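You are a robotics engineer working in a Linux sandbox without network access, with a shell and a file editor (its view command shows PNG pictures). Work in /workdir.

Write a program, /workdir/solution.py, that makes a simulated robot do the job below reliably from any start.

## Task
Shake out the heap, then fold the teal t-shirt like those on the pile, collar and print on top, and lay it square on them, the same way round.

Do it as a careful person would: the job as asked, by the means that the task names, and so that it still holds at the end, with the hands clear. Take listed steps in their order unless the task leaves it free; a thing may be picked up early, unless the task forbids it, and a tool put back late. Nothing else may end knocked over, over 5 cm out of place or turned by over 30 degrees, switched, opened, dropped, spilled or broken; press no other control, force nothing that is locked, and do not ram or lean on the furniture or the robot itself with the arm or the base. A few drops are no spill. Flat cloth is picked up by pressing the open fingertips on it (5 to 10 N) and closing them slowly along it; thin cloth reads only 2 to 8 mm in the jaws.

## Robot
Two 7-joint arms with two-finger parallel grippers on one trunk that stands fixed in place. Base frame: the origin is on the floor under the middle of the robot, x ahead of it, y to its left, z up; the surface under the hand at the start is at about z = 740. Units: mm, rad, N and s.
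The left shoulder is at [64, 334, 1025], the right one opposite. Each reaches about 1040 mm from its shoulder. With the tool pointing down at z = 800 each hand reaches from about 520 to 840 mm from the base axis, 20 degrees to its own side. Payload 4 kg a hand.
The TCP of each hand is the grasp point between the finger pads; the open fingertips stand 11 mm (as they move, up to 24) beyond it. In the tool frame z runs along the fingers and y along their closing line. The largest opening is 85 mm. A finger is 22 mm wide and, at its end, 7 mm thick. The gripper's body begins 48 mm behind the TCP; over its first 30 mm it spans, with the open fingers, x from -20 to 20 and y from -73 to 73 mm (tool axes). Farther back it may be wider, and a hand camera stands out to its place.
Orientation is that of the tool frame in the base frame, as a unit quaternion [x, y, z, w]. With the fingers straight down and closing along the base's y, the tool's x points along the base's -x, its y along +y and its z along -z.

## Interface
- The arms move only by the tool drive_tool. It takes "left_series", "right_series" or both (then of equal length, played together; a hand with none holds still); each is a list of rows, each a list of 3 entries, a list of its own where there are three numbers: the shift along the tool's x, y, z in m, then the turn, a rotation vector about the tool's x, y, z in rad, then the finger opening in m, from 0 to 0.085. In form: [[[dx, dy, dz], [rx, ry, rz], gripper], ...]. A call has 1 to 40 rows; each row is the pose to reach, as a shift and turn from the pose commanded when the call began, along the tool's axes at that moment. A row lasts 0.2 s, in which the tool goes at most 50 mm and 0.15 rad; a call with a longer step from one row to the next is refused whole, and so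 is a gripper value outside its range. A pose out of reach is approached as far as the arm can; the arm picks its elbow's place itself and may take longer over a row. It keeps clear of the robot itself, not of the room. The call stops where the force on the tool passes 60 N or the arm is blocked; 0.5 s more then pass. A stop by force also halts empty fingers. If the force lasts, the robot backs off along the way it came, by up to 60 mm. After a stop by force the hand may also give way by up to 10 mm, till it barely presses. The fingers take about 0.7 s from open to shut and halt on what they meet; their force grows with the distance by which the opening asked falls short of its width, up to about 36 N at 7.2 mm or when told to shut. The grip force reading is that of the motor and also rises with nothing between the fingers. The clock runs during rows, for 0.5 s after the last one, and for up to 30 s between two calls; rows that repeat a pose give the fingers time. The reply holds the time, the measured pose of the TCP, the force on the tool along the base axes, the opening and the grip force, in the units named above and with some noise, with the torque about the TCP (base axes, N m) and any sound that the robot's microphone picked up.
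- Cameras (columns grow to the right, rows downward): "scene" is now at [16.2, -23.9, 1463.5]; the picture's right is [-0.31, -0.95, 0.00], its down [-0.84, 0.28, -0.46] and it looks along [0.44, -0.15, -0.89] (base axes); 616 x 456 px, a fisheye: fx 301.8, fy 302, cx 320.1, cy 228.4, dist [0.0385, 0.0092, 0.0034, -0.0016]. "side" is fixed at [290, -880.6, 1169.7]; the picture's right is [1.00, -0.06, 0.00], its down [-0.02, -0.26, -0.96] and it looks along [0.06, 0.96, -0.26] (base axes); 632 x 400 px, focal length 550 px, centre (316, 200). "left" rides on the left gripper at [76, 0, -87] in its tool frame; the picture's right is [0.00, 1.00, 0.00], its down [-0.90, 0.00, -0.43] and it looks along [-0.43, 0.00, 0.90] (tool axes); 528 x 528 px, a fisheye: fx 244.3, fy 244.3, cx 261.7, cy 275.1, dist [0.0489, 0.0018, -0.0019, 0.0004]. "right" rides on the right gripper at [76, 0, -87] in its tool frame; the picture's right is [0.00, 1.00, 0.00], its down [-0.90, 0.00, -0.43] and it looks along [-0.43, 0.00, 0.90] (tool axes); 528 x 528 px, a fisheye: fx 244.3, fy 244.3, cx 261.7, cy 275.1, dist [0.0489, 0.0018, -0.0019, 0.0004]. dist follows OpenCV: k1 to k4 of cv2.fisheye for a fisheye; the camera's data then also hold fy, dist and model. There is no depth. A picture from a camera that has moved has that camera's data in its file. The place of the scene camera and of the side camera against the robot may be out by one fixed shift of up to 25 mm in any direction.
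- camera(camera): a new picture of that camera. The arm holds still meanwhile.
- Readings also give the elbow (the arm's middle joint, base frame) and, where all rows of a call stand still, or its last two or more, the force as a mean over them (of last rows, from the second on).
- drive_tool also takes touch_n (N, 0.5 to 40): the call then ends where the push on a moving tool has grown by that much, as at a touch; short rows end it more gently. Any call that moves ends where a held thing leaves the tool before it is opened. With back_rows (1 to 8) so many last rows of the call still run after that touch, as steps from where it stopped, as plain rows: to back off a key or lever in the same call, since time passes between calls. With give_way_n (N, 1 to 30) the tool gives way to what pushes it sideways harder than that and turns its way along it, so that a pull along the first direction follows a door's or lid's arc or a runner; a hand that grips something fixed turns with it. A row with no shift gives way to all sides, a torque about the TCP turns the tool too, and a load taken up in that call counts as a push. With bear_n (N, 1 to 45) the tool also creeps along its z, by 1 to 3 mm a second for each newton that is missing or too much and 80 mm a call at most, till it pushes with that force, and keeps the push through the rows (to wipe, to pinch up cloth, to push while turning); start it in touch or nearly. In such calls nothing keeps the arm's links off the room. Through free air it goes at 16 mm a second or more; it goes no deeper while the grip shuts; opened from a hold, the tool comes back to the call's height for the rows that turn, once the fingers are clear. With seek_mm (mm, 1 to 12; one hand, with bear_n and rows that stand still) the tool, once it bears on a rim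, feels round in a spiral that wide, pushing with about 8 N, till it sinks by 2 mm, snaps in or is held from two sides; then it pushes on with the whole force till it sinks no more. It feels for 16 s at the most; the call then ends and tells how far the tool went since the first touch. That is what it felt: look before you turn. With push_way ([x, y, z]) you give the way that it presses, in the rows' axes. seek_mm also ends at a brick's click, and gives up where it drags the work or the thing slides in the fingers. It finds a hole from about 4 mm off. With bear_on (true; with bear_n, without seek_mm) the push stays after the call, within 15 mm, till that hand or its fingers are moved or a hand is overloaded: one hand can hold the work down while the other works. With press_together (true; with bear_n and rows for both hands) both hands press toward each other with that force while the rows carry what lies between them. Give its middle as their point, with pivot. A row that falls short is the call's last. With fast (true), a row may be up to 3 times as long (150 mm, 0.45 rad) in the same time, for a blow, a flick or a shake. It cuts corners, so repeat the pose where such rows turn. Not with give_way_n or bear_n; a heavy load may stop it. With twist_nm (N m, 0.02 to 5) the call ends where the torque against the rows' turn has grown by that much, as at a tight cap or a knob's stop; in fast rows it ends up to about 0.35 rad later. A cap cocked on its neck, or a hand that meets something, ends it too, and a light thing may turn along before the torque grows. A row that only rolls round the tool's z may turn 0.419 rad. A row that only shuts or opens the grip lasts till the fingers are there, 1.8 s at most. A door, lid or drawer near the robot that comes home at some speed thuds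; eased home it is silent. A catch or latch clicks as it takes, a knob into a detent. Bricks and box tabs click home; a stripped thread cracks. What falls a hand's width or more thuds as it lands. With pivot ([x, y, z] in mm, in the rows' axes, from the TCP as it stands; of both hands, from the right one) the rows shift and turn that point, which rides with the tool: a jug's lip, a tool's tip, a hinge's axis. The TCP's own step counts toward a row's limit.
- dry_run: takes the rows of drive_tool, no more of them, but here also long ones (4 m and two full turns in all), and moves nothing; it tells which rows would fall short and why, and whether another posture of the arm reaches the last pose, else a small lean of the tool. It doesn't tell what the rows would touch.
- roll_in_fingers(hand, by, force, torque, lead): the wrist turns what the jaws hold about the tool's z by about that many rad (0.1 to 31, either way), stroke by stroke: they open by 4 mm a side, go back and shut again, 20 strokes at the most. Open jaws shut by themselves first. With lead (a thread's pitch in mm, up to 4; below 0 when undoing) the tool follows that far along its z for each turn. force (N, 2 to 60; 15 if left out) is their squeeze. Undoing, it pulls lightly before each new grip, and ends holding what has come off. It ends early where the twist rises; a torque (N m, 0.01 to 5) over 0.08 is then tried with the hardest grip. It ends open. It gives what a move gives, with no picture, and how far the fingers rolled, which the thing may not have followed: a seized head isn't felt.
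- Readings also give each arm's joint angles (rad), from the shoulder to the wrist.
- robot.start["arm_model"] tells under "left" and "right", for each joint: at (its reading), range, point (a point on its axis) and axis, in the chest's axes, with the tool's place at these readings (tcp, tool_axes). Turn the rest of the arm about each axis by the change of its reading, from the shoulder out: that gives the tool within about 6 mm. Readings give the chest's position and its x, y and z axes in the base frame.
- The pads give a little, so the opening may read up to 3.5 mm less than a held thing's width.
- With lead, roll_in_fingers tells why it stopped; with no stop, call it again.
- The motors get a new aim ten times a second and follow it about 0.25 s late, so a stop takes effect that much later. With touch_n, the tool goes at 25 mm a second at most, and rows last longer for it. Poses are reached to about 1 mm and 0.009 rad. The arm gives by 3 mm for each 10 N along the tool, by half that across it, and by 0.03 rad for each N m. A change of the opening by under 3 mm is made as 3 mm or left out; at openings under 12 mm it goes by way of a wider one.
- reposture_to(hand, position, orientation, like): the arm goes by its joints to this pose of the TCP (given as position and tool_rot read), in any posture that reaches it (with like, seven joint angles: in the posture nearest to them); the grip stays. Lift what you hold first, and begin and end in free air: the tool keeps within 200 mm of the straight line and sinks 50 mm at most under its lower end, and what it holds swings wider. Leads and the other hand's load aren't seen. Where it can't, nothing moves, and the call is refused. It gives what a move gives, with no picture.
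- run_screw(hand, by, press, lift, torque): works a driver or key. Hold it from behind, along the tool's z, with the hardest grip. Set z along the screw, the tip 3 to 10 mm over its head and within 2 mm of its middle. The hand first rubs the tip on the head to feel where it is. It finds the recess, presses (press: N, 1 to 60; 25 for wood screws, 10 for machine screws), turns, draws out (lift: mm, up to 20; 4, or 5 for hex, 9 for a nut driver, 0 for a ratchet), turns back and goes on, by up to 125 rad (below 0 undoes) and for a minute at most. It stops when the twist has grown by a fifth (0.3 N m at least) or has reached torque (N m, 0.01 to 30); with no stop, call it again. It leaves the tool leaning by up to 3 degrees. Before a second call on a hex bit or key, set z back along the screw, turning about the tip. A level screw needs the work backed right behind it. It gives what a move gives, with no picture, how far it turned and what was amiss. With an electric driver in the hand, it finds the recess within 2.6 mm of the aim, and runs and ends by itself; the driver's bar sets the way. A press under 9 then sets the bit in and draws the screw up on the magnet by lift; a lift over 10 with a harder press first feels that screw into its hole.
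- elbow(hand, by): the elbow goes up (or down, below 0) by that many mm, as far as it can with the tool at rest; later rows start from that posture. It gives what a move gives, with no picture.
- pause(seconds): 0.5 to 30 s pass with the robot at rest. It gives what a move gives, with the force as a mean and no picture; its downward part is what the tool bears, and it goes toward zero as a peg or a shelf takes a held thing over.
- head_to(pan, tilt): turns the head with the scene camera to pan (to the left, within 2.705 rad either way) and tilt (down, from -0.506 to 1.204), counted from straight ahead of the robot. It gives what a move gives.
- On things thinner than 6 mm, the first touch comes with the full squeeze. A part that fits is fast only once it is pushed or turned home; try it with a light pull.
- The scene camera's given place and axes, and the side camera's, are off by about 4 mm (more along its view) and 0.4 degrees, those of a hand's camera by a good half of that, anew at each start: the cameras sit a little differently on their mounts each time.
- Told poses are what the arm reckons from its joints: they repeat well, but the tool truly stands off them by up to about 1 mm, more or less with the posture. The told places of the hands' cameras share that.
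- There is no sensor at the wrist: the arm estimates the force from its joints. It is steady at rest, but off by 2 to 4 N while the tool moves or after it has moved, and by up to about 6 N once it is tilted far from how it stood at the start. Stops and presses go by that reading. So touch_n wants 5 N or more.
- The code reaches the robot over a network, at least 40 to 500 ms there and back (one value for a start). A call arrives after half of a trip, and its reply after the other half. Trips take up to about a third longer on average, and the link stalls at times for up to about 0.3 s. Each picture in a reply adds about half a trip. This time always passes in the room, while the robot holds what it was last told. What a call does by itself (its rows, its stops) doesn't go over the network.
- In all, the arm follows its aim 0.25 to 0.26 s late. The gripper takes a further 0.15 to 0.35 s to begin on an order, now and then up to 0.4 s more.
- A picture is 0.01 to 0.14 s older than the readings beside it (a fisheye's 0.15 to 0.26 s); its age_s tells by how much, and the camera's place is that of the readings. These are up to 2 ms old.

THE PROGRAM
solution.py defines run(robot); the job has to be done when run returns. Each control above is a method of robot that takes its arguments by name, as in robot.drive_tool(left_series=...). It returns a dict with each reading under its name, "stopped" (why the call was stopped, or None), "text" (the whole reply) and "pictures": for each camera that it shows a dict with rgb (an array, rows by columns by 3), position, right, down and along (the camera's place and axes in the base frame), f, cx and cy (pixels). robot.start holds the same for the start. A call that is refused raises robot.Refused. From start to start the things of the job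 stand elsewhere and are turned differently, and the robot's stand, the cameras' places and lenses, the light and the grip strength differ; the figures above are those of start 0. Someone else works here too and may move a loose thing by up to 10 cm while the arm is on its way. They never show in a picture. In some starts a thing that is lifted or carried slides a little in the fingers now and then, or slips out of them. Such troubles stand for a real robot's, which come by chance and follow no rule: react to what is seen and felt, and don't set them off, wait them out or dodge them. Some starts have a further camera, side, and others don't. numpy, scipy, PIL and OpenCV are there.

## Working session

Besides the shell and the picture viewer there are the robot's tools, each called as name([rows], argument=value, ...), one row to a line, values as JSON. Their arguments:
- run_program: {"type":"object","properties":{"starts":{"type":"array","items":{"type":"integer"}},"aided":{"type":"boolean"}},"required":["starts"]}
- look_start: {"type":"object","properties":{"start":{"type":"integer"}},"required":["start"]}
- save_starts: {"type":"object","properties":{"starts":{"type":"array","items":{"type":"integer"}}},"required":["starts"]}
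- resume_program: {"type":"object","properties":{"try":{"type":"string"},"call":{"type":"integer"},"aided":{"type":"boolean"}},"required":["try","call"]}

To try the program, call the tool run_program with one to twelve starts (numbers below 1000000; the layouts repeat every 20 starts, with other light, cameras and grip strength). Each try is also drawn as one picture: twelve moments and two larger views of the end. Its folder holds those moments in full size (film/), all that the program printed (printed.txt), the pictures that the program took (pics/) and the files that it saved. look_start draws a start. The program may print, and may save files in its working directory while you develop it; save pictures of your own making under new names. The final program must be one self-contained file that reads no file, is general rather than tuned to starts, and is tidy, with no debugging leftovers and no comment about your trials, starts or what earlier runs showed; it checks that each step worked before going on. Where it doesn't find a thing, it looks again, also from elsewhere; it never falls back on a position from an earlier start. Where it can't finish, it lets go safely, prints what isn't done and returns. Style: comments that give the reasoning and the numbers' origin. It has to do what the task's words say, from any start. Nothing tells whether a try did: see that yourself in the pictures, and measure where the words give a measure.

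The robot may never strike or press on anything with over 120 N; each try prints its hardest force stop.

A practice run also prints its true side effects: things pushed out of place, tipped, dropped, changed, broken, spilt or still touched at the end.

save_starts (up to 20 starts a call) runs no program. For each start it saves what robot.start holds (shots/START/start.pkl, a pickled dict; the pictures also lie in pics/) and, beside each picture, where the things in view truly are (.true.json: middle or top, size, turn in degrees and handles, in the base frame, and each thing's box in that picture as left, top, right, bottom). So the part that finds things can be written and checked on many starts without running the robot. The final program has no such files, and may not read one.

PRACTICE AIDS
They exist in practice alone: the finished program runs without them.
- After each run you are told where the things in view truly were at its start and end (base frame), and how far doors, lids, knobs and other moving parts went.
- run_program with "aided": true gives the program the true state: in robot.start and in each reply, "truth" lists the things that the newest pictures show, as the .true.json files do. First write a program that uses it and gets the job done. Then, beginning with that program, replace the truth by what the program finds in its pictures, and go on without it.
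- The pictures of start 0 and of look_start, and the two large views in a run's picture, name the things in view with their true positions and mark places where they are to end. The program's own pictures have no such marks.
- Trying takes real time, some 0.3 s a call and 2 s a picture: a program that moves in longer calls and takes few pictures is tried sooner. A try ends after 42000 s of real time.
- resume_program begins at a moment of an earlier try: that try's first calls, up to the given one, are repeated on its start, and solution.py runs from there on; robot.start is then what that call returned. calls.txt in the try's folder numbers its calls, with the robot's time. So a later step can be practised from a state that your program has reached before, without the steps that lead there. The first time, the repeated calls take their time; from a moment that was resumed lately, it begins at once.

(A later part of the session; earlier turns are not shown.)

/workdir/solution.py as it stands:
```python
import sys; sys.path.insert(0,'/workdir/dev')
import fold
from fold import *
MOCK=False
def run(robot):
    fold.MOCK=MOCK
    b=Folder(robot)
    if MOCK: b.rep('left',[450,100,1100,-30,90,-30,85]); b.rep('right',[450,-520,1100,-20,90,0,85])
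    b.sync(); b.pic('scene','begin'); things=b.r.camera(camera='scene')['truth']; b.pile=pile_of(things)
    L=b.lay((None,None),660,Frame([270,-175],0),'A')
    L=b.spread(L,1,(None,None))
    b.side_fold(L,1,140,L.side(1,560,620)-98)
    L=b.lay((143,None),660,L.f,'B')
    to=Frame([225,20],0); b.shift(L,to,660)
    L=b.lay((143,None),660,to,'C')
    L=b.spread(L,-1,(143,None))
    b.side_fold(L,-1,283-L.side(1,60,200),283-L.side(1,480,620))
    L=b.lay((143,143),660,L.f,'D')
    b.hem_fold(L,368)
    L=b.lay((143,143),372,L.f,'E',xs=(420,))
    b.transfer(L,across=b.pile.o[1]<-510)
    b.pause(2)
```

```bash
cd /workdir; cat dev/see.py dev/kin.py dev/geo.py dev/per.py dev/mont.py dev/vv.py dev/orth.py; ls runs/007_start2 runs/007_start2/*/ | head -100
```

```text
import numpy as np, cv2
from scipy import ndimage
from geo import project
from per import tealness
TABLE=740.; RES=2.; X0,Y0=150.,-960.
GRID=np.stack(np.meshgrid(np.arange(X0,1000,RES),np.arange(Y0,260,RES),indexing='ij'),-1)
def vec(a): return np.array([np.cos(np.radians(a)),np.sin(np.radians(a))])
class Frame:
    """origin and heading on the table; local t along the heading, s to its left"""
    def __init__(s,o,a): s.o=np.array(o,float); s.a=float(a); s.u=vec(a); s.v=vec(a+90)
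    def at(s,t,w): return s.o+np.asarray(t,float)[...,None]*s.u+np.asarray(w,float)[...,None]*s.v
    def local(s,p): d=np.asarray(p)[...,:2]-s.o; return d@s.u,d@s.v
    def __repr__(s): return f'Frame({s.o.round(1)},{s.a:.1f})'
def top_view(pics,z=TABLE+4,pile=None):
    """+1 cloth, -1 bare, 0 unseen"""
    best=np.zeros(GRID.shape[:2]); M=np.zeros(GRID.shape[:2],np.float32); rgb=np.zeros(GRID.shape[:2]+(3,),np.uint8)
    P=np.dstack([GRID,np.full(GRID.shape[:2],z)])
    for pic in pics:
        uv=project(pic,P).astype(np.float32); c=pic['position']; d=P-c; n=np.linalg.norm(d,axis=2)
        w=(-d[...,2]/n)**3
        if pic['rgb'].shape[0]==pic['rgb'].shape[1]:
            w*=(np.hypot(uv[...,0]-pic['cx'],uv[...,1]-pic['cy'])<250)&(uv[...,1]-pic['cy']<38)
        if pile is not None:
            for h in (z,780):
                t,s=pile.local(c+d*((h-c[2])/(z-c[2]))); w*=~((t>-196)&(t<212)&(abs(s)<158))
        val=np.clip((cv2.remap(tealness(pic),uv[...,0],uv[...,1],cv2.INTER_LINEAR)-0.17)/0.05,-1,1)
        k=w>best; M[k]=val[k]; best[k]=w[k]; rgb[k]=cv2.remap(pic['rgb'],uv[...,0],uv[...,1],cv2.INTER_LINEAR)[k]
    M[GRID[...,1]>174]=0
    return M,rgb
def read(M,p):
    return ndimage.map_coordinates(M,[(p[...,0]-X0)/RES,(p[...,1]-Y0)/RES],order=1)
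NECK=[(30,0),(22,45),(0,72),(18,88)]
def polygon(folded,length):
    """folded: (left,right) half widths or None"""
    def half(w):
        if w is None: return NECK+[(45,160),(72,205),(160,355),(282,288),(278,238),(length,238)]
        return NECK+[(np.interp(w,[88,160,205],[18,45,72]),w),(length,w)]
    return np.array(half(folded[0])+[(t,-s) for t,s in half(folded[1])[::-1]],float)
def rim(poly,step=6):
    P=[];N=[]
    for a,b in zip(poly,np.roll(poly,-1,0)):
        L=np.linalg.norm(b-a)
        if L<1: continue
        n=max(1,round(L/step)); P.append(a+(b-a)*((np.arange(n)+.5)/n)[:,None]); N.append(np.tile([-(b-a)[1]/L,(b-a)[0]/L],(n,1)))
    return np.vstack(P),np.vstack(N)
def fit(M,P,N,f,stages=((20,80,16),(8,18,4),(3,6,1.2),(2,2,.4))):
    for blur,shift,turn in stages:
        B=cv2.GaussianBlur(M,(0,0),blur/RES); mid=P.mean(0); c=f.at(*mid); best=(-9,f)
        D=np.stack(np.meshgrid(*[np.linspace(-shift,shift,11)]*2),-1).reshape(-1,1,2)
        for a in f.a+np.linspace(-turn,turn,9 if turn else 1):
            g=Frame(c,a); g=Frame(g.at(*-mid),a)
            sc=(read(B,g.at(*(P-N*blur).T)+D)-read(B,g.at(*(P+N*blur).T)+D)).mean(1); k=sc.argmax()
            if sc[k]>best[0]: best=(sc[k],Frame(g.o+D[k,0],a))
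        f=best[1]
    return f,best[0]
class Lay:
    """the shirt as it lies, in a frame whose origin is between the neck points and whose t runs to the hem"""
    def __init__(s,M,folded,length,guess):
        P,N=rim(polygon(folded,length)); f,s.score=fit(M,P,N,guess)
        k=(P[:,0]<50)&(abs(P[:,1])<125); f,s.neck=fit(M,P[k],N[k],f,((6,30,0),(3,6,0),(2,2,0)))
        s.f=f; s.T=np.arange(-60,760,2.); s.S=np.arange(-420,421,2.)
        s.M=read(M,f.at(*np.meshgrid(s.T,s.S,indexing='ij')))
        lab,_=ndimage.label(s.M>0); s.cloth=ndimage.binary_fill_holes(lab==np.bincount(lab[lab>0]).argmax())
    def side(s,sign,t0,t1):
        c=s.cloth[(s.T>=t0)&(s.T<=t1)]
        return float(np.median(np.where(c,s.S*sign,-999).max(1)))+1
    def end(s,s0,s1):
        c=s.cloth[:,(s.S>=min(s0,s1))&(s.S<=max(s0,s1))]
        return float(np.median(np.where(c,s.T[:,None],-999).max(0)))+1
    def extreme(s,dt,ds,t0=-60,t1=760):
        T,S=np.meshgrid(s.T,s.S,indexing='ij'); k=s.cloth&(T>=t0)&(T<=t1); v=np.where(k,T*dt+S*ds,-9999)
        i=np.unravel_index(v.argmax(),v.shape); return np.array([T[i],S[i]])
def draw(rgb,f=None,poly=None,pts=()):
    im=rgb.copy(); px=lambda p:(int(round((p[1]-Y0)/RES)),int(round((p[0]-X0)/RES)))
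    if f is not None:
        for p in f.at(*rim(poly,8)[0].T): cv2.circle(im,px(p),0,(255,0,0),-1)
    for p in pts: cv2.circle(im,px(p),3,(255,255,0),-1)
    return np.ascontiguousarray(im[::-1,::-1])
def pile_of(things):
    t=max([t for t in things if t['name'].startswith('folded')],key=lambda t:t['centre'][2]); return Frame(t['centre'][:2],t['yaw']+90)
import numpy as np, pickle
from scipy.spatial.transform import Rotation as Rot
from bot import frame,down,unit
def rod(a,t):
    K=np.array([[0,-a[2],a[1]],[a[2],0,-a[0]],[-a[1],a[0],0]])
    return np.eye(3)+np.sin(t)*K+(1-np.cos(t))*K@K
class Arm:
    def __init__(s,start,h):
        m=start['arm_model'][h]; c=np.array(start['chest position'])
        s.q0=np.array(m['at']); s.rng=np.array(m['range']); s.pt=np.array(m['point'])+c
        s.ax=np.array([unit(a) for a in m['axis']]); s.tcp=np.array(m['tcp'])+c
        u,_,v=np.linalg.svd(np.array(m['tool_axes']).T); s.R=u@v
    def fk(s,q):
        R=np.eye(3); t=np.zeros(3); P=[];A=[]
        for i in range(7):
            P.append(R@s.pt[i]+t); A.append(R@s.ax[i])
            Ri=rod(s.ax[i],q[i]-s.q0[i]); t=t+R@(s.pt[i]-Ri@s.pt[i]); R=R@Ri
        return R@s.tcp+t,R@s.R,np.array(P),np.array(A)
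    def ik(s,p,R,q,it=60,margin=0.05):
        q=np.array(q,float); mid=s.rng.mean(1); half=(s.rng[:,1]-s.rng[:,0])/2
        for k in range(it):
            t,Rt,P,A=s.fk(q)
            e=np.r_[(p-t)/300,Rot.from_matrix(R@Rt.T).as_rotvec()]
            if np.linalg.norm(e)<1e-4 and k>3: break
            J=np.vstack([np.cross(A,t-P).T/300,A.T])
            Ji=J.T@np.linalg.inv(J@J.T+1e-3*np.eye(6))
            u=(q-mid)/half; g=-0.3*np.sign(u)*np.clip(abs(u)-0.7,0,1)
            dq=Ji@e+(np.eye(7)-Ji@J)@g*(k<it*0.7)
            dq*=min(1,0.3/max(abs(dq).max(),1e-9))
            q=np.clip(q+dq,s.rng[:,0]+margin,s.rng[:,1]-margin)
        t,Rt,P,A=s.fk(q)
        return q,np.linalg.norm(p-t),np.linalg.norm(Rot.from_matrix(R@Rt.T).as_rotvec())
def tool(az,el,roll=0.0):
    """z at azimuth az (deg), el deg below horizontal; roll=0: closing line horizontal, camera on the under/robot side"""
    a,e=np.radians([az,el])
    R=frame([np.cos(a)*np.cos(e),np.sin(a)*np.cos(e),-np.sin(e)],[-np.sin(a),np.cos(a),0])
    return R@rod([0,0,1],np.radians(roll))
if __name__=='__main__':
    np.set_printoptions(precision=2,suppress=True,linewidth=150)
    for s in range(20):
        d=pickle.load(open(f'../shots/{s}/start.pkl','rb'))
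        print(s,np.array(d['left_joint angles']),np.array(d['right_joint angles']))
    d=pickle.load(open('../shots/0/start.pkl','rb'))
    L=Arm(d,'left'); print(L.fk([0.927, 0.73, -0.084, 1.1, 0.058, 1.316, 2.142])[:2])
    for h in('left','right'):
        A=Arm(d,h); t,R,P,X=A.fk(np.zeros(7)); print(h,t,R,P,X,sep='\n')
SH={'left':np.array([60,330,1025.]),'right':np.array([60,-330,1025.])}
def natural(h,p,elmax=90,dmax=690,L=310):
    d=np.asarray(p,float)-SH[h]; r=np.hypot(d[0],d[1]); az=np.degrees(np.arctan2(d[1],d[0]))
    best=None
    for el in np.arange(elmax,-46,-1.0):
        e=np.radians(el); w=np.array([r-L*np.cos(e),d[2]+L*np.sin(e)]); D=np.linalg.norm(w)
        if D>dmax or D<260: continue
        fore=np.arctan2(w[1],w[0])-np.arccos((D*D+314.4**2-420.8**2)/(2*D*314.4))
        if fore+e<1.75: return az,el
    return az,-np.degrees(np.arctan2(d[2],r))
def ext(g): return np.interp(g,[0,12,25,40,60,85],[23.7,23.8,23.4,21.7,18.4,10.6])
import numpy as np, cv2, json, pickle
def load_pic(path):
    p=json.load(open(path.replace('.png','.json')))
    for k in ('position','right','down','along','dist'):
        if k in p: p[k]=np.array(p[k],float)
    p['rgb']=cv2.imread(path)[:,:,::-1].copy()
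    return p
def project(p,P):
    P=np.asarray(P,float)
    d=P-p['position']
    x,y,z=d@p['right'],d@p['down'],d@p['along']
    if p.get('model')=='fisheye':
        r=np.hypot(x,y); th=np.arctan2(r,z); k=p['dist']; t2=th*th
        td=th*(1+t2*(k[0]+t2*(k[1]+t2*(k[2]+t2*k[3]))))
        s=td/np.maximum(r,1e-9)
        return np.stack([p['cx']+p['f']*x*s,p['cy']+p.get('fy',p['f'])*y*s],-1)
    z=np.maximum(z,1e-6)
    return np.stack([p['cx']+p['f']*x/z,p['cy']+p['f']*y/z],-1)
def ray(p,uv):
    uv=np.asarray(uv,float)
    a=(uv[...,0]-p['cx'])/p['f']; b=(uv[...,1]-p['cy'])/p.get('fy',p['f'])
    if p.get('model')=='fisheye':
        td=np.hypot(a,b); th=td.copy(); k=p['dist']
        for _ in range(8):
            t2=th*th
            th=td/(1+t2*(k[0]+t2*(k[1]+t2*(k[2]+t2*k[3]))))
        s=np.sin(th)/np.maximum(td,1e-9)
        x,y,z=a*s,b*s,np.cos(th)
    else:
        n=np.sqrt(a*a+b*b+1); x,y,z=a/n,b/n,1/n
    return x[...,None]*p['right']+y[...,None]*p['down']+z[...,None]*p['along']
def hit(p,uv,z):
    r=ray(p,uv); t=(z-p['position'][2])/r[...,2]
    return p['position']+r*t[...,None]
def ortho(p,z=740,x0=50,x1=1050,y0=-1200,y1=400,res=1.5):
    xs=np.arange(x1,x0,-res); ys=np.arange(y1,y0,-res)
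    X,Y=np.meshgrid(xs,ys,indexing='ij')
    uv=project(p,np.stack([X,Y,np.full_like(X,z)],-1)).astype(np.float32)
    return cv2.remap(p['rgb'],uv[...,0],uv[...,1],cv2.INTER_CUBIC)
def grid(im,x0=50,x1=1050,y0=-1200,y1=400,res=1.5,step=100):
    im=im.copy()
    for x in range(int(np.ceil(x0/step))*step,int(x1),step):
        r=int(round((x1-x)/res)); im[r:r+1,::4]=(255,0,0); cv2.putText(im,str(x),(2,r-2),0,0.4,(255,0,0),1)
    for y in range(int(np.ceil(y0/step))*step,int(y1),step):
        c=int(round((y1-y)/res)); im[::4,c:c+1]=(255,0,0); cv2.putText(im,str(y),(c+2,12),0,0.4,(255,0,0),1)
    return im
def save(path,im): cv2.imwrite(path,np.ascontiguousarray(im[:,:,::-1]))
import numpy as np, cv2
from geo import project, ray, hit
def tealness(pic):
    rgb=cv2.GaussianBlur(pic['rgb'].astype(np.float32),(0,0),0.7)
    r,g=rgb[...,0],rgb[...,1]
    grey=(r>70)&(g<240)&(np.abs(g-r)<0.2*g)
    r=r*(np.median(g[grey]/r[grey]) if grey.sum()>500 else 1.0)
    return (g-r)/(g+r+16)
import sys,glob,pickle,numpy as np,cv2,re
from geo import *
def runs(r): return sorted(glob.glob(f'/workdir/runs/{r}_start*'),key=lambda d:int(re.findall(r'start(\d+)',d)[0]))
def get(d,tag):
    f=sorted(glob.glob(f'{d}/p*_{tag}.pkl')); return [pickle.load(open(x,'rb')) for x in f]
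def tile(ims,cols):
    h=max(i.shape[0] for i in ims); w=max(i.shape[1] for i in ims)
    ims=[np.pad(i,((0,h-i.shape[0]),(0,w-i.shape[1]),(0,0))) for i in ims]
    ims+=[ims[0]*0]*(-len(ims)%cols)
    return np.vstack([np.hstack(ims[i:i+cols]) for i in range(0,len(ims),cols)])
def label(im,t):
    im=np.ascontiguousarray(im); cv2.putText(im,t,(3,16),0,0.55,(255,0,0),2); return im
def marks(im,p,T):
    if T:
        for c,n in zip(T['own_corners']+[T['neck']],['H0','H1','S2','S3','N']):
            q=tuple(int(v) for v in project(p,np.array(c))); cv2.circle(im,q,2,(255,0,0),-1); cv2.putText(im,n,(q[0]+3,q[1]),0,0.35,(255,255,0),1)
    return im
if __name__=='__main__':
    r=sys.argv[1]; tags=sys.argv[2].split(','); cols=int(sys.argv[3]); sc=float(sys.argv[4]); sel=sys.argv[5].split(',') if len(sys.argv)>5 else None
    ims=[]
    for d in runs(r):
        n=re.findall(r'start(\d+)',d)[0]
        if sel and n not in sel: continue
        for t in tags:
            for g in get(d,t)[:1] or [None]:
                if g is None: ims.append(np.zeros((10,10,3),np.uint8)); continue
                im=marks(g[3]['rgb'].copy(),g[3],g[4])
                if g[1]=='scene': im=im[:,100:560]
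                ims.append(label(cv2.resize(im,None,fx=sc,fy=sc,interpolation=cv2.INTER_AREA),n+' '+t))
    save('/workdir/view/a.png',tile(ims,cols))
import sys,glob,re,cv2,numpy as np
from mont import tile,label,runs
from geo import save
ims=[]; sc=float(sys.argv[3]); pat=sys.argv[4].split(',') if len(sys.argv)>4 else ['']
for r in sys.argv[1].split(','):
  for d in (runs(r) if '_' not in r else ['/workdir/runs/'+r]):
    for f in sorted(glob.glob(d+'/v*.png')):
        t=f.split('/')[-1][:-4]
        if not any(t.endswith(p) for p in pat): continue
        im=cv2.imread(f)[:,:,::-1]
        if im.shape[1]>600: im=im[:,:430]
        ims.append(label(cv2.resize(im,None,fx=sc,fy=sc,interpolation=cv2.INTER_AREA),d.split('start')[-1]+' '+t))
save('/workdir/view/a.png',tile(ims,int(sys.argv[2])))
import sys
from mont import *
r=sys.argv[1]; tags=sys.argv[2].split(','); cols=int(sys.argv[3]); res=float(sys.argv[4]); box=[float(v) for v in sys.argv[5].split(',')]; sel=sys.argv[6].split(',') if len(sys.argv)>6 and sys.argv[6] else None
z=float(sys.argv[7]) if len(sys.argv)>7 else 743
kw=dict(x0=box[0],x1=box[1],y0=box[2],y1=box[3],res=res); ims=[]
for d in runs(r):
    n=re.findall(r'start(\d+)',d)[0]
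    if sel and n not in sel: continue
    for t in tags:
        for g in get(d,t)[:1] or [None]:
            if g is None: ims.append(np.zeros((10,10,3),np.uint8)); continue
            im=grid(ortho(g[3],z,**kw),**kw)
            if g[4]:
                for c,nm in zip(g[4]['own_corners']+[g[4]['neck']],['H0','H1','S2','S3','N']):
                    q=(int((box[3]-c[1])/res),int((box[1]-c[0])/res)); cv2.circle(im,q,2,(255,0,0),-1); cv2.putText(im,nm,(q[0]+3,q[1]),0,0.35,(255,255,0),1)
            cv2.putText(im,n+' '+t,(30,32),0,0.55,(0,0,255),2); ims.append(im)
save('/workdir/view/a.png',tile(ims,cols))
runs/007_start2:
calls.txt
film
film.png
log.txt
p002_scene_begin.pkl
p004_right_A0.pkl
p006_right_A1.pkl
p011_scene_folded.pkl
p015_right_B0.pkl
p017_right_B1.pkl
p025_right_C0.pkl
p027_right_C1.pkl
p035_right_spread0.pkl
p037_right_spread1.pkl
p045_right_spread0.pkl
p047_right_spread1.pkl
p055_right_spread0.pkl
p057_right_spread1.pkl
p062_scene_folded.pkl
p066_right_D0.pkl
p068_right_D1.pkl
p076_right_E0.pkl
p081_scene_package.pkl
p083_scene_over.pkl
p085_scene_laid.pkl
p089_right_final.pkl
p090_scene_final.pkl
pics
printed.txt
solution.py
v01_A.png
v02_B.png
v03_C.png
v04_spread.png
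v05_spread.png
v06_spread.png
v07_D.png
v08_E.png

runs/007_start2/film/:
00_0s.png
01_31s.png
02_50s.png
03_75s.png
04_93s.png
05_117s.png
06_127s.png
07_152s.png
08_180s.png
09_218s.png
10_255s.png
11_277s.png

runs/007_start2/pics/:
077_scene.json
077_scene.png
078_scene.json
078_scene.png
080_right.json
080_right.png
082_right.json
082_right.png
089_scene.json
089_scene.png
093_right.json
093_right.png
096_right.json
096_right.png
106_right.json
106_right.png
108_right.json
108_right.png
117_right.json
117_right.png
119_right.json
119_right.png
129_right.json
129_right.png
131_right.json
131_right.png
140_right.json
140_right.png
142_right.json
142_right.png
148_scene.json
148_scene.png
152_right.json
152_right.png
154_right.json
154_right.png
164_right.json
164_right.png
169_scene.json
169_scene.png
171_scene.json
171_scene.png
173_scene.json
173_scene.png
177_right.json
```

```bash
cd /workdir; cat runs/006_start2/solution.py; cat dev/mock.py dev/mk.py
```

```text
import sys; sys.path.insert(0,'/workdir/dev')
from bot3 import *
MOCK=False
def run(robot):
    b=Bot3(robot); V=variant(robot); b.say('variant',V)
    pile=max([t for t in robot.start['truth'] if t['name'].startswith('folded')],key=lambda t:t['centre'][2])
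    a=np.radians(pile['yaw']+90); edge=pile['centre'][1]+143*np.cos(a)+186*abs(np.sin(a))
    b.rep('left',[480,280,1080,-10,90,-100,85]); b.rep('right',[430,-150,1100,26,90,26,85])
    b.head(-0.05,0.68)
    C=lambda i: np.array(b.truth['own_corners'][i],float)
    L=lambda p,**k: b.at('left',p,**k); Rr=lambda p,**k: b.at('right',p,**k)
    pic=b.pic('right','heap')
    if MOCK: S=C(2)[:2]; c=np.array([390,-150.])
    else:
        m,P=top_mask(pic,750); pts=blob_near(m,P,[390,-140]); c=pts.mean(0); d=np.linalg.norm(pts-c,axis=1); S=pts[d>d.max()-6].mean(0)
    b.say('lobe',S,'truth',C(2)); u=unit(S-c)
    if np.linalg.norm(S-C(2)[:2])>40: S=C(2)[:2]; u=unit(S-c); b.say('USING TRUTH')
    b.go(right=b.sym('right',[*(S-u*18),900],u),step=80); b.pic('right','lobe')
    b.pinch(['right'])
    A=np.array([600,-200.])
    look=lambda az,d=160,z=1070: np.array([*(A-d*vec(az)),z,az,0,-180,85])
    b.go(right=[b.mod('right',z=900),Rr([*A,1150],roll=0),Rr([*A,1450],roll=0),Rr([*A,1780],roll=0)],left=[b.mod('left'),np.array([560,250,1060,-90,75,-180,85]),np.array([600,150,1060,-90,35,-180,85]),look(-95,240)],step=70,what='lift')
    if V%2: b.play({'right':[b.mod('right',d=[0,0,dz]) for dz in (-100,-100,0,0,-100,-100,0,0,0)]},'shake',fast=True)
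    b.go(left=look(-100),hold=5); b.pic('scene','hang1')
    views=[]
    for k,az in enumerate((-100,-65)):
        if k: b.go(left=look(az),hold=1)
        pic=b.pic('left',f'tip{k}'); r=(np.r_[A,1070]+0.,0) if MOCK else lowest(pic,A); b.say('low',r,b.truth['own_corners']); views+=[b.st['left'][:3].copy() if MOCK else pic['position'],r[0] if r else None]
    T=min([C(i) for i in range(4)],key=lambda p:p[2])+[0,0,25]
    G,gap=cross(*views) if views[1] is not None and views[3] is not None else (T,999)
    b.say('tip',G,gap,'truth',T)
    if np.linalg.norm(G-T)>45 and not MOCK: G=T; b.say('USING TRUTH')
    az=-80; grab=lambda d,g: np.array([*(G[:2]-d*vec(az)),G[2],az,0,-180,g])
    b.go(left=[grab(90,85),grab(-3,85)],what='approach'); b.pic('left','jaws')
    b.go(left=grab(-3,0),what='close')
    span=np.linalg.norm(b.tip('right')-G)-12; b.say('span',span)
    yl,yr=250,250-span
    b.go(left=[L([580,50,1130],az=-80,el=45,roll=-180),L([520,yl-30,1330],roll=-90)],right=[Rr([560,-340,1560],roll=-45),Rr([520,yr+30,1330],roll=-90)],step=70,what='diag')
    b.go(left=L([520,yl,1330]),right=Rr([520,yr,1330]),hold=2,what='stretch'); b.pic('scene','diag')
    pts=[(380,1300),(400,1200),(800,930)]
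    b.go(left=[L([x,yl,z]) for x,z in pts],right=[Rr([x,yr,z]) for x,z in pts],step=70,what='lay2')
    b.pic('scene','lay2')
    b.go(left=L([800,160,810]),step=70,what='lower H'); b.go(left=b.mod('left',g=50),what='open')
    b.go(left=[b.mod('left',z=950),L([*(C(3)[:2]+[40,0]),980],cam=0,g=40)],step=90); b.pic('left','sleeve'); b.pic('scene','sleeve')
    b.go(left=b.sym('left',[*(C(3)[:2]+[15,-10]),790],[-1,0.4]),step=70)
    b.pinch(['left'])
    yc=max(-130,(175+edge)/2); w=650
    b.go(left=[b.mod('left',z=860),L([520,yc+300,1420],roll=90)],right=[b.mod('right',z=1000),Rr([520,yc-300,1420],roll=-90)],step=70,what='sleeves')
    yl,yr=yc+w/2,yc-w/2
    b.go(left=L([520,yl,1420]),right=Rr([520,yr,1420]),hold=1,what='stretch')
    b.play({h:[b.mod(h,d=[0,0,dz]) for dz in (-100,-100,0,0,-100,-100,0,0,0)] for h in H},'shake',fast=True); b.pic('scene','ss')
    pts=[(300,1360),(250,1280),(280,1190),(560,890),(800,800),(815,765)]
    b.go(left=[L([x,yl,z]) for x,z in pts],right=[Rr([x,yr,z]) for x,z in pts],step=70,what='lay3')
    b.go(left=b.mod('left',g=40),right=b.mod('right',g=40),what='open')
    b.go(left=[b.mod('left',d=[0,20,70]),L([400,yc+200,1050],cam=0)],right=[b.mod('right',d=[0,-20,70]),Rr([400,yc-200,1050],cam=0)],step=90,what='away')
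    b.pause(1.5); b.pic('scene','up'); b.pic('left','up'); b.pic('right','up')
    hl,hr=sorted([C(0),C(1)],key=lambda p:-p[1]); v=unit(hl-hr)[:2]; u=np.array([v[1],-v[0]]); b.say('hem',hl,hr)
    if np.linalg.norm(hl-hr)<400 and not MOCK: print('no flat hem'); return
    if MOCK: hl=np.array([330,yc+240.]); hr=np.array([330,yc-240.]); v=np.array([0,1.]); u=np.array([1.,0])
    b.go(left=L([*(hl[:2]-v*18+u*20),800],cam=ang(-v),g=40),right=Rr([*(hr[:2]+v*18+u*20),800],cam=ang(v),g=40),step=70)
    b.pinch(H)
    yc=[20,-70,-175][V%3]; w=[436,444][(V//3)%2]; yl,yr=yc+w/2,yc-w/2
    b.go(left=[b.mod('left',z=860),L([450,yl-5,1200],roll=70),L([480,yl,1540],roll=70)],right=[b.mod('right',z=860),Rr([450,yr+5,1200],roll=-70),Rr([480,yr,1540],roll=-70)],step=70,what='hem up')
    b.play({h:[b.mod(h,d=[0,0,dz]) for dz in (-100,-100,0,0,-100,-100,0,0,0)] for h in H},'shake',fast=True); b.pic('scene','hemhang')
    pts=[(260,1470),(230,1420),(290,1330),(600,990),(850,810),(900,765)]
    b.go(left=[L([x,yl,z]) for x,z in pts],right=[Rr([x,yr,z]) for x,z in pts],step=70,what='lay4')
    b.pic('scene','lay4')
    b.go(left=b.mod('left',g=30),right=b.mod('right',g=30),what='open')
    b.go(left=[b.mod('left',d=[0,20,70]),L([450,400,1100],roll=0,g=85)],right=[b.mod('right',d=[0,-20,70]),Rr([450,-520,1100],roll=0,g=85)],step=90,what='away')
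    b.pause(2); b.pic('scene','flat')
    b.go(left=L([560,yc,1160],cam=0),what='look'); b.pic('left','flat'); b.pause(1)
"""kinematic stand-in for the robot: checks row limits, reach and joint ranges; no cloth"""
import numpy as np, pickle, sys, os, importlib.util
from scipy.spatial.transform import Rotation as Rot
sys.path.insert(0,'/workdir/dev')
from kin import Arm
H=('left','right')
def segdist(a,b,c,d):
    t=np.linspace(0,1,12)[:,None]; P=a+(b-a)*t; Q=c+(d-c)*t
    return np.linalg.norm(P[:,None]-Q[None],axis=2).min()
class Mock:
    verbose=False
    class Refused(Exception): pass
    def __init__(s,n=0,pic=None,truth=None):
        s.start=pickle.load(open(f'/workdir/shots/{n}/start.pkl','rb')); s.arm={h:Arm(s.start,h) for h in H}
        s.q={h:np.array(s.start[h+'_joint angles']) for h in H}; s.c={h:s.arm[h].fk(s.q[h])[:2] for h in H}; s.g={h:85. for h in H}; s.t=0; s.n=0; s.pic=pic; s.truth=truth
        if truth: s.start['truth']=truth(s)
    def rep(s,**k):
        s.n+=1; r=dict(clock=s.t,stopped=None,text='',pictures={})
        for h in H:
            p,R,_,_=s.arm[h].fk(s.q[h]); r.update({h+'_position':p.round(1).tolist(),h+'_tool_rot':Rot.from_matrix(R).as_quat().tolist(),h+'_ft_force':[0,0,0],h+'_opening':max(s.g[h],3.5),h+'_joint angles':s.q[h].round(2).tolist(),h+'_gripper_force':0})
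        if s.truth: r['truth']=s.truth(s)
        r.update(k); return r
    def segs(s,h):
        p,R,P,A=s.arm[h].fk(s.q[h]); w=p-309.5*R[:,2]
        return [(P[1]*[1,1,0]+[0,0,740],P[1],55),(P[1],P[3],50),(P[3],w,48),(w,p-60*R[:,2],45),(p-60*R[:,2],p+20*R[:,2],20),(p-100*R[:,2],p-100*R[:,2]+80*R[:,0],30)]
    def clear(s):
        A,B=s.segs('left'),s.segs('right'); M=(np.array([0,0,740.]),np.array([0,0,1480.]),40)
        d=min(segdist(a[0],a[1],b[0],b[1])-a[2]-b[2] for a in A for b in B)
        return d,min(segdist(a[0],a[1],M[0],M[1])-a[2]-M[2] for a in A+B)
    def drive_tool(s,left_series=None,right_series=None,fast=False,**k):
        S={h:r for h,r in(('left',left_series),('right',right_series)) if r}; n=len(next(iter(S.values()))); assert n<=40
        c0=dict(s.c); worst=0; dq=0; cl=(999,999); lim=0
        for i in range(n):
            for h,r in S.items():
                p=c0[h][0]+c0[h][1]@np.array(r[i][0])*1000; R=c0[h][1]@Rot.from_rotvec(r[i][1]).as_matrix(); f=3 if fast else 1
                st=np.linalg.norm(p-s.c[h][0]); an=np.linalg.norm(Rot.from_matrix(s.c[h][1].T@R).as_rotvec())
                if st>50*f+1e-6 or an>0.15*f+1e-6: print('!! STEP',s.n+1,h,i,st,an)
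                q,e,ea=s.arm[h].ik(p,R,s.q[h],it=25); worst=max(worst,e,ea*300); dq=max(dq,abs(q-s.q[h]).max()); s.q[h]=q; s.c[h]=(p,R); s.g[h]=r[i][2]*1000
            cl=np.minimum(cl,s.clear())
        s.t+=0.2*n+0.8
        if worst>2 or dq>0.5 or min(cl)<30: print(f'call {s.n+1}: err {worst:.0f} dq {dq:.2f} clear {cl.round()}',*[s.q[h].round(1) for h in H])
        if s.verbose: print(s.n+1,*[s.q[h].round(1) for h in H],cl.round())
        if worst>40: raise SystemExit('kinematics failed')
        return s.rep()
    def reposture_to(s,hand,position,orientation,like=None):
        R=Rot.from_quat(orientation).as_matrix(); s.q[hand],e,_=s.arm[hand].ik(np.array(position),R,like); s.c[hand]=(np.array(position,float),R); s.t+=8
        if e>2: print('!! rep',e)
        return s.rep()
    def head_to(s,pan,tilt): s.t+=1.5; return s.rep()
    def pause(s,seconds): s.t+=seconds; return s.rep()
    def camera(s,camera):
        s.t+=0.4; return s.rep(pictures={camera:s.pic(s,camera) if s.pic else s.start['pictures'][camera]})
def load(path='/workdir/solution.py'):
    os.makedirs('/tmp/mock',exist_ok=True); os.chdir('/tmp/mock')
    sp=importlib.util.spec_from_file_location('sol',path); m=importlib.util.module_from_spec(sp); sp.loader.exec_module(m); return m
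import sys,json; sys.path.insert(0,'/workdir/dev')
from mock import *
m=load(); m.MOCK=True
for n in map(int,sys.argv[1].split(',')):
    T=json.load(open(f'/workdir/shots/{n}/pics/000_scene.true.json'))['things']
    r=Mock(n,truth=lambda s:T); r.verbose=len(sys.argv)>2; m.run(r); print(n,r.t,r.n)
```

View /workdir/runs/007_start2/film.png

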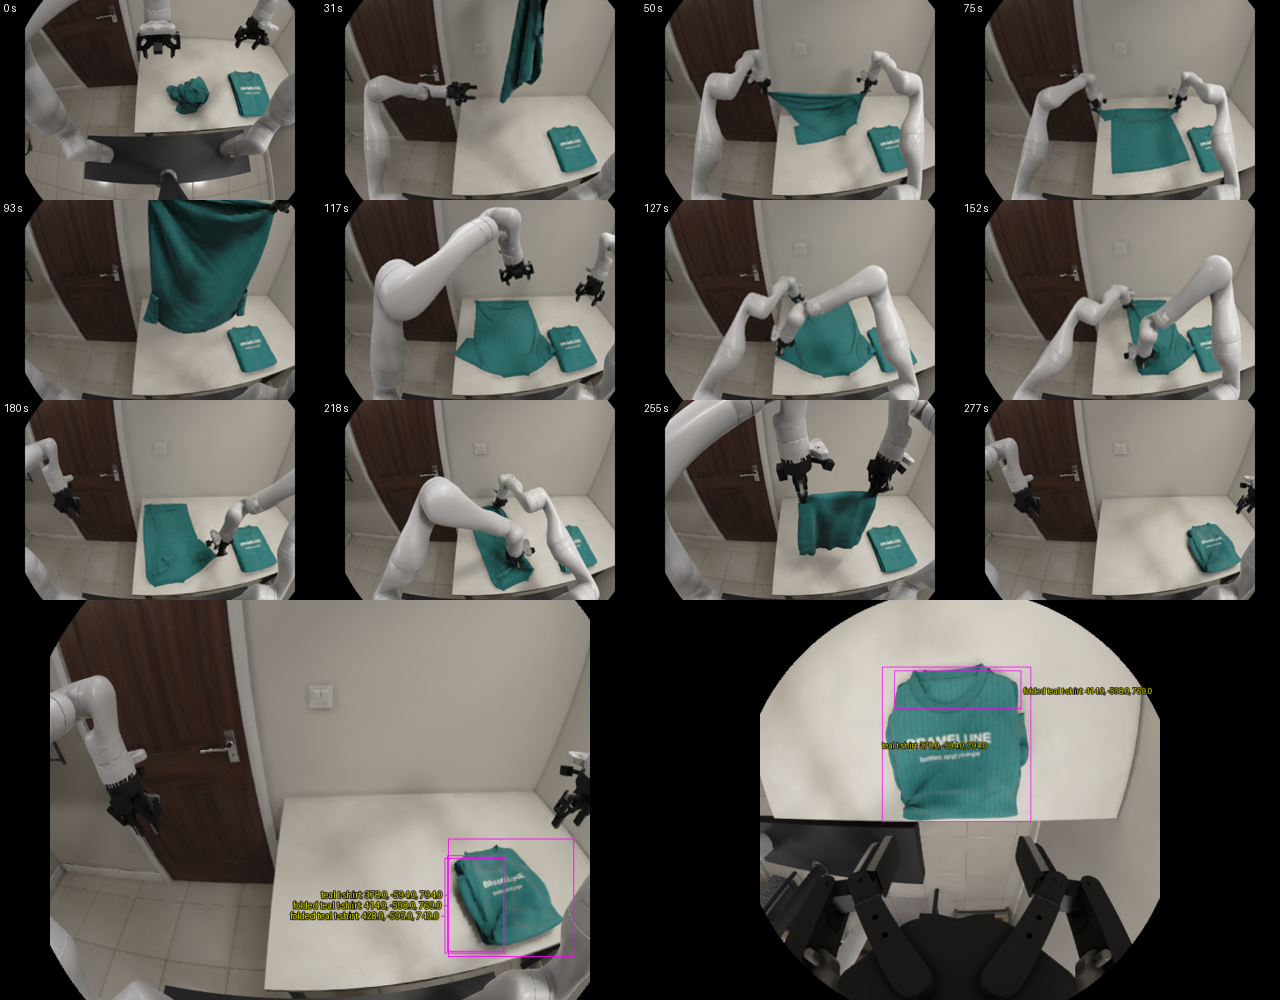

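```bash
cd /workdir/dev; python3 mont.py 007 scene_folded,scene_package,scene_over,scene_laid,scene_final,right_final 3 1.0
```

```text
(no output)
```

View /workdir/view/a.png

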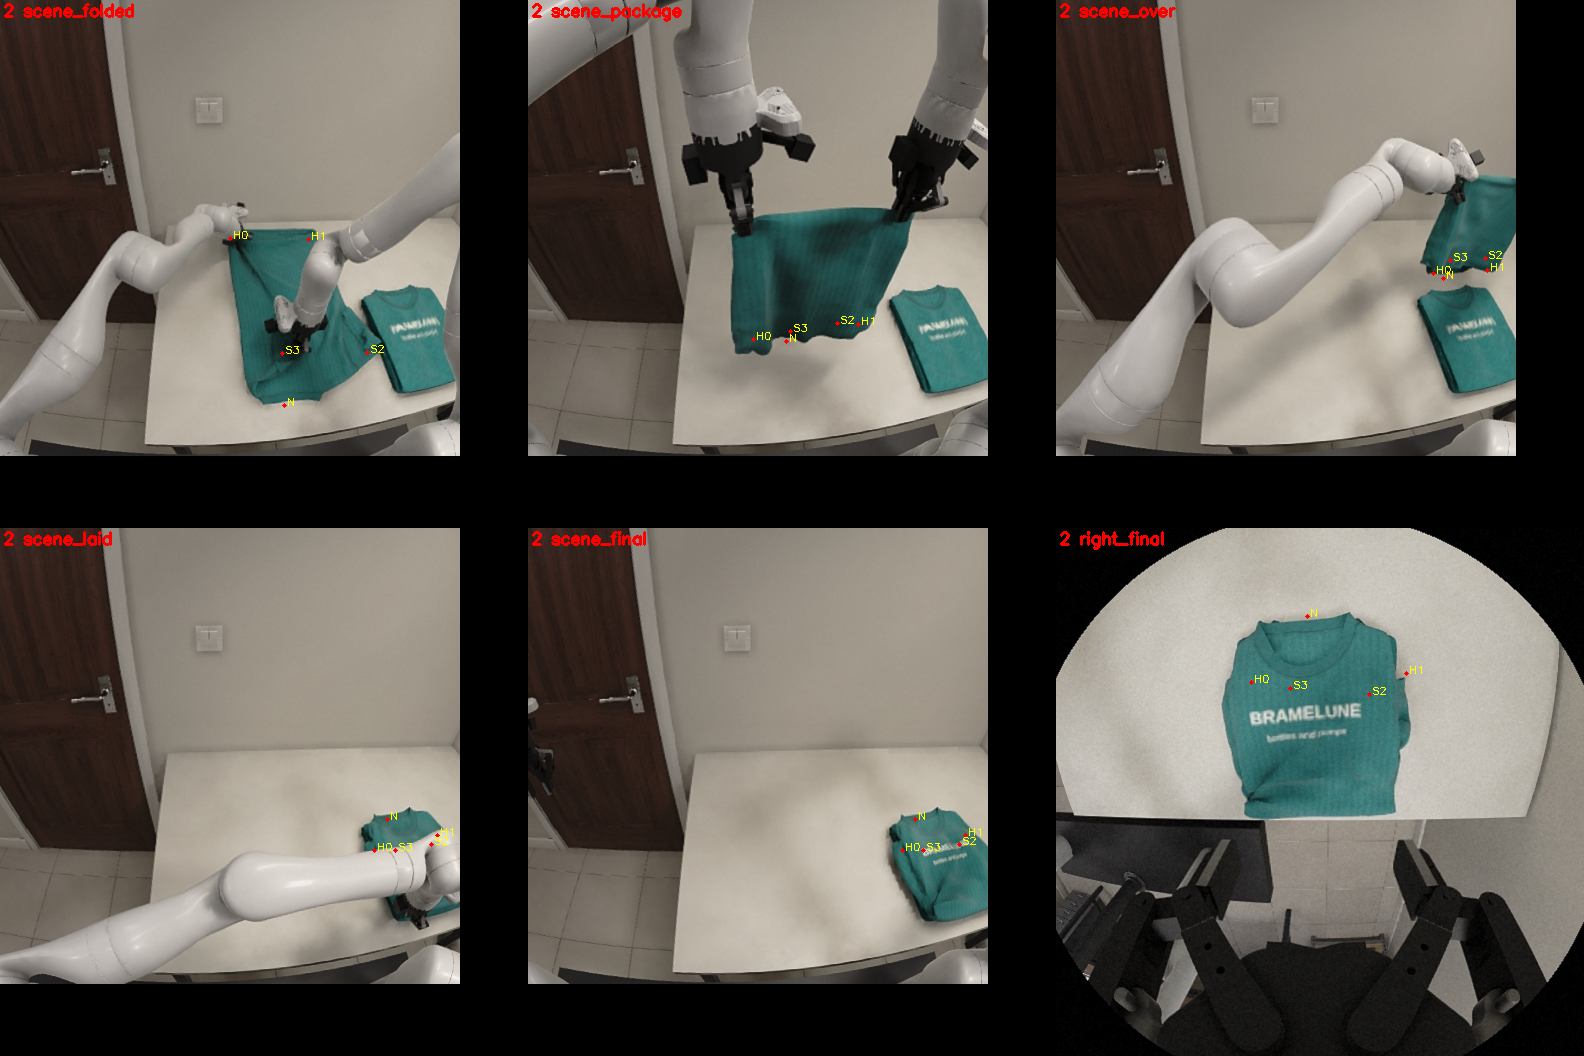

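```bash
cd /workdir/dev; python3 vv.py 007,008 4 0.95 _A,_B,_C,_D,_E; grep -h "LAY\|grips\|sleeve \[" ../runs/007_start2/log.txt ../runs/008_start5/log.txt | cut -c1-260
```

```text
LAY A Frame([ 264.1 -175. ],-1.1) 0.59 0.48 left [207.0, 345.0, 241.0, 237.0, 231.0, 231.0] right [201.0, 263.0, 225.0, 225.0, 227.0, 225.0] end [659.0, 659.0, 657.0]
sleeve [154. 354.]
grips {'left': array([625., 209.]), 'right': array([158., 330.])} {'left': np.float64(133.34094368340945), 'right': np.float64(138.3165905631659)}
LAY B Frame([ 272.  -199.7],3.3) 0.43 0.35 left [123.0, 123.0, 121.0, 123.0, 125.0, 121.0] right [211.0, 253.0, 217.0, 223.0, 229.0, 235.0] end [666.0, 659.0, 648.0]
LAY C Frame([218.1  28.4],2.1) 0.41 0.42 left [105.0, 103.0, 105.0, 105.0, 101.0, 93.0] right [215.0, 303.0, 249.0, 249.0, 253.0, 257.0] end [423.0, 675.0, 667.0]
sleeve [ 130. -326.]
LAY spread Frame([219.5 -32.2],1.8) 0.33 0.49 left [133.0, 139.0, 151.0, 157.0, 159.0, 155.0] right [151.0, 283.0, 209.0, 197.0, 195.0, 195.0] end [671.0, 671.0, 665.0]
sleeve [ 154. -294.]
LAY spread Frame([ 216.7 -101.8],8.8) 0.36 0.47 left [117.0, 123.0, 131.0, 133.0, 135.0, 133.0] right [199.0, 287.0, 225.0, 221.0, 219.0, 219.0] end [647.0, 651.0, 647.0]
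sleeve [ 126. -310.]
LAY spread Frame([ 220.7 -172.4],17.2) 0.3 0.56 left [119.0, 119.0, 123.0, 123.0, 117.0, 107.0] right [209.0, 283.0, 229.0, 231.0, 237.0, 213.0] end [643.0, 653.0, 641.0]
grips {'right': array([ 599., -219.]), 'left': array([ 118., -288.])} {'left': np.float64(-165.49603803486528), 'right': np.float64(-171.59429477020603)}
LAY D Frame([ 210.  -185.2],13.7) 0.54 0.52 left [135.0, 141.0, 149.0, 151.0, 151.0, 145.0] right [115.0, 109.0, 129.0, 135.0, 135.0, 139.0] end [665.0, 665.0, 648.0]
LAY E Frame([ 190.5 -168.1],5.6) 0.35 0.52 left [137.0, 169.0, 171.0] right [115.0, 123.0, 129.0] end [355.0, 353.0, 339.0]
LAY A Frame([ 295.2 -194.9],-0.9) 0.33 0.62 left [179.0, 221.0, 221.0, 239.0, 247.0, 259.0] right [151.0, 139.0, 127.0, 217.0, 223.0, 229.0] end [651.0, 651.0, 647.0]
sleeve [220. 248.]
LAY spread Frame([ 295.6 -195.1],-0.6) 0.45 0.65 left [185.0, 303.0, 249.0, 249.0, 249.0, 255.0] right [153.0, 139.0, 127.0, 219.0, 227.0, 231.0] end [653.0, 651.0, 647.0]
sleeve [190. 326.]
LAY spread Frame([ 296.9 -193.4],-1.1) 0.48 0.67 left [207.0, 335.0, 253.0, 255.0, 255.0, 261.0] right [153.0, 139.0, 127.0, 215.0, 221.0, 225.0] end [645.0, 645.0, 643.0]
sleeve [166. 368.]
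grips {'left': array([611., 233.]), 'right': array([170., 344.])} {'left': np.float64(156.15396578538102), 'right': np.float64(144.4945567651633)}
LAY B Frame([ 291.5 -183.6],1.6) 0.37 0.63 left [103.0, 105.0, 105.0, 107.0, 105.0, 101.0] right [167.0, 157.0, 149.0, 241.0, 249.0, 251.0] end [589.0, 655.0, 645.0]
LAY C Frame([232.    7.2],1.3) 0.44 0.6 left [111.0, 109.0, 109.0, 113.0, 111.0, 107.0] right [241.0, 303.0, 253.0, 257.0, 263.0, 269.0] end [626.0, 655.0, 647.0]
sleeve [ 116. -324.]
LAY spread Frame([237.4 -47.6],7.9) 0.34 0.66 left [111.0, 113.0, 113.0, 113.0, 103.0, 91.0] right [229.0, 297.0, 251.0, 259.0, 273.0, 171.0] end [486.0, 649.0, 631.0]
sleeve [ 108. -316.]
LAY spread Frame([ 249.3 -101.5],13.3) 0.3 0.6 left [113.0, 117.0, 117.0, 115.0, 105.0, 89.0] right [221.0, 281.0, 229.0, 247.0, 271.0, 105.0] end [504.0, 645.0, 620.0]
sleeve [  98. -272.]
LAY spread Frame([ 274.6 -177.4],20.9) 0.25 0.61 left [115.0, 121.0, 123.0, 121.0, 109.0, 89.0] right [203.0, 233.0, 207.0, 235.0, 269.0, 49.0] end [535.0, 635.0, 601.0]
grips {'right': array([ 545., -244.]), 'left': array([ 216., -218.])} {'left': np.float64(-170.73830155979203), 'right': np.float64(-181.00173310225304)}
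LAY D Frame([ 274.6 -176. ],19.7) 0.26 0.6 left [117.0, 125.0, 127.0, 125.0, 109.0, 83.0] right [203.0, 229.0, 181.0, 235.0, 275.0, 29.0] end [532.0, 629.0, 595.0]
LAY E Frame([ 265.7 -185.8],26.3) 0.41 0.59 left [111.0, 111.0, 111.0] right [209.0, 247.0, 199.0] end [354.0, 413.0, 495.0]
```

View /workdir/view/a.png

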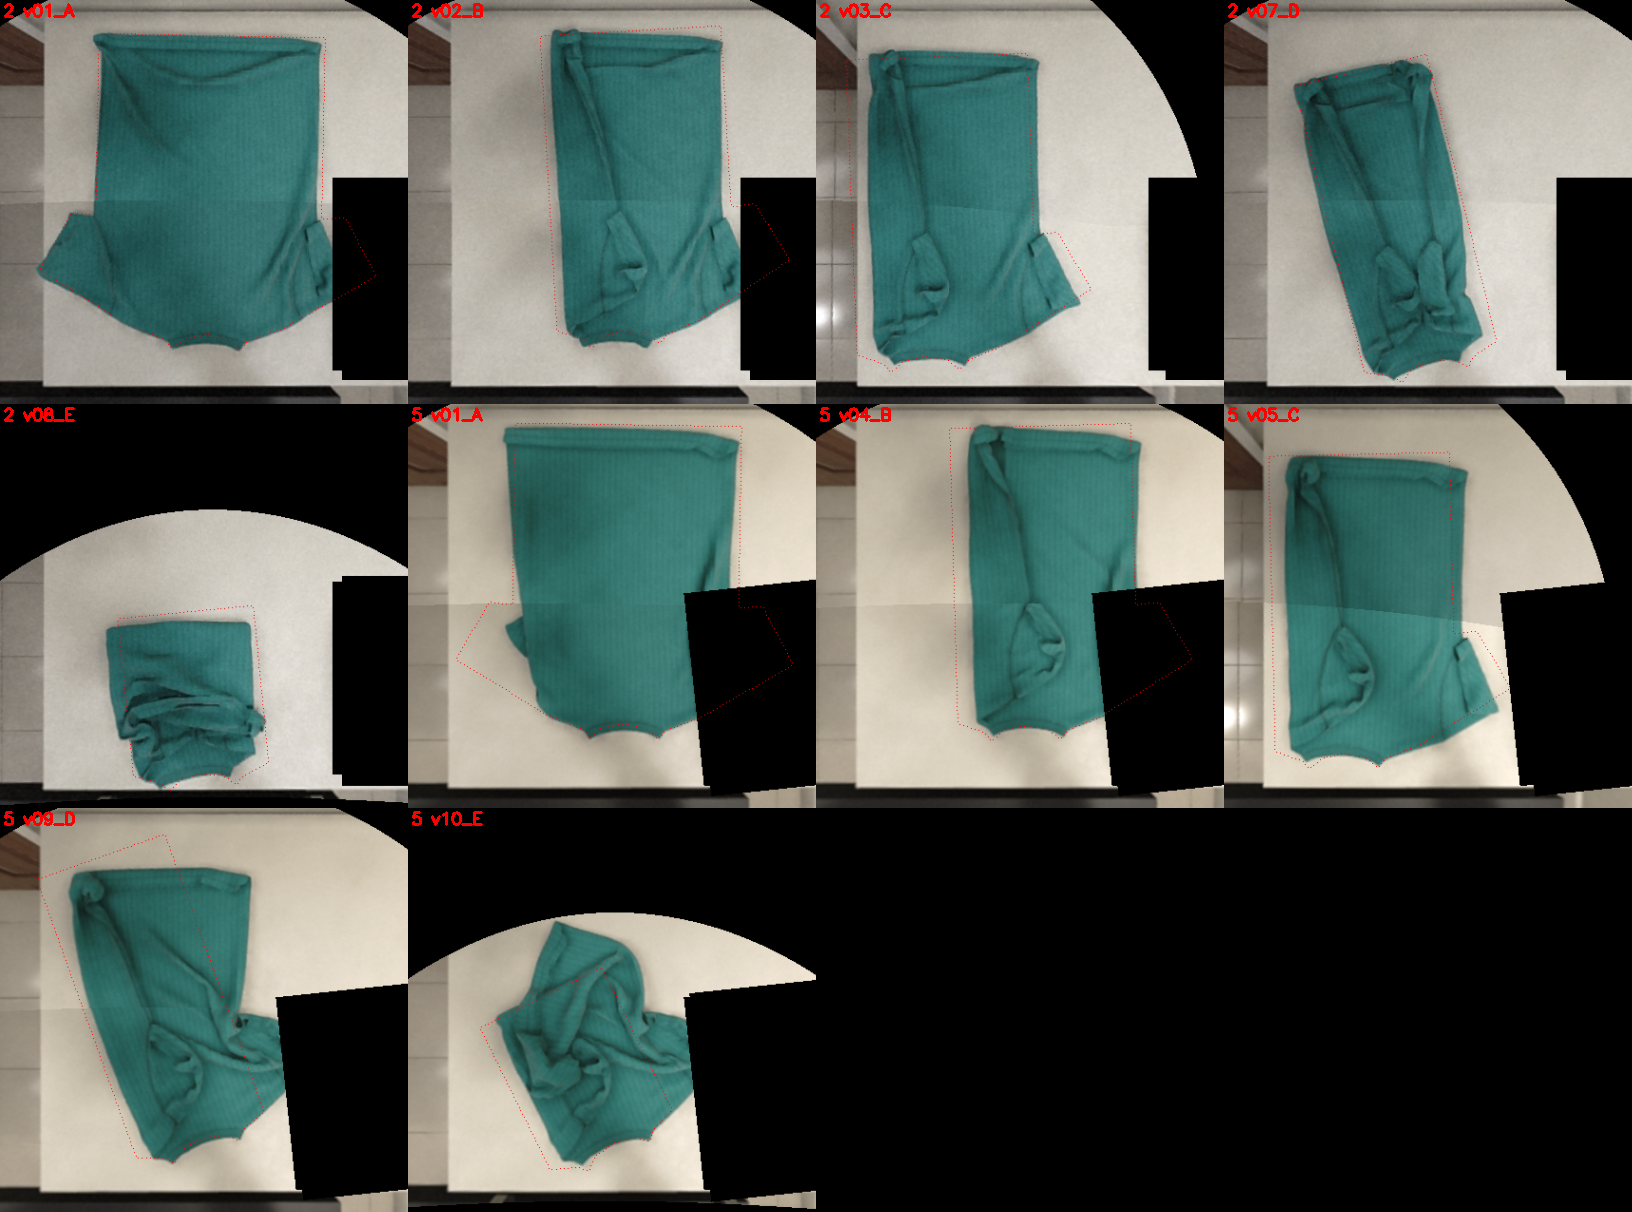

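```bash
cd /workdir/dev; ls ../runs/006_start2/*.pkl | xargs -n1 basename | tr '\n' ' '; python3 orth.py 006 scene_sleeve,scene_up 8 4.2 150,1000,-600,260
```

```text
p004_right_heap.pkl p006_right_lobe.pkl p011_scene_hang1.pkl p012_left_tip0.pkl p014_left_tip1.pkl p016_left_jaws.pkl p020_scene_diag.pkl p022_scene_lay2.pkl p026_left_sleeve.pkl p027_scene_sleeve.pkl p034_scene_ss.pkl p039_scene_up.pkl p040_left_up.pkl p041_right_up.pkl p047_scene_hemhang.pkl p049_scene_lay4.pkl p053_scene_flat.pkl p055_left_flat.pkl 
```

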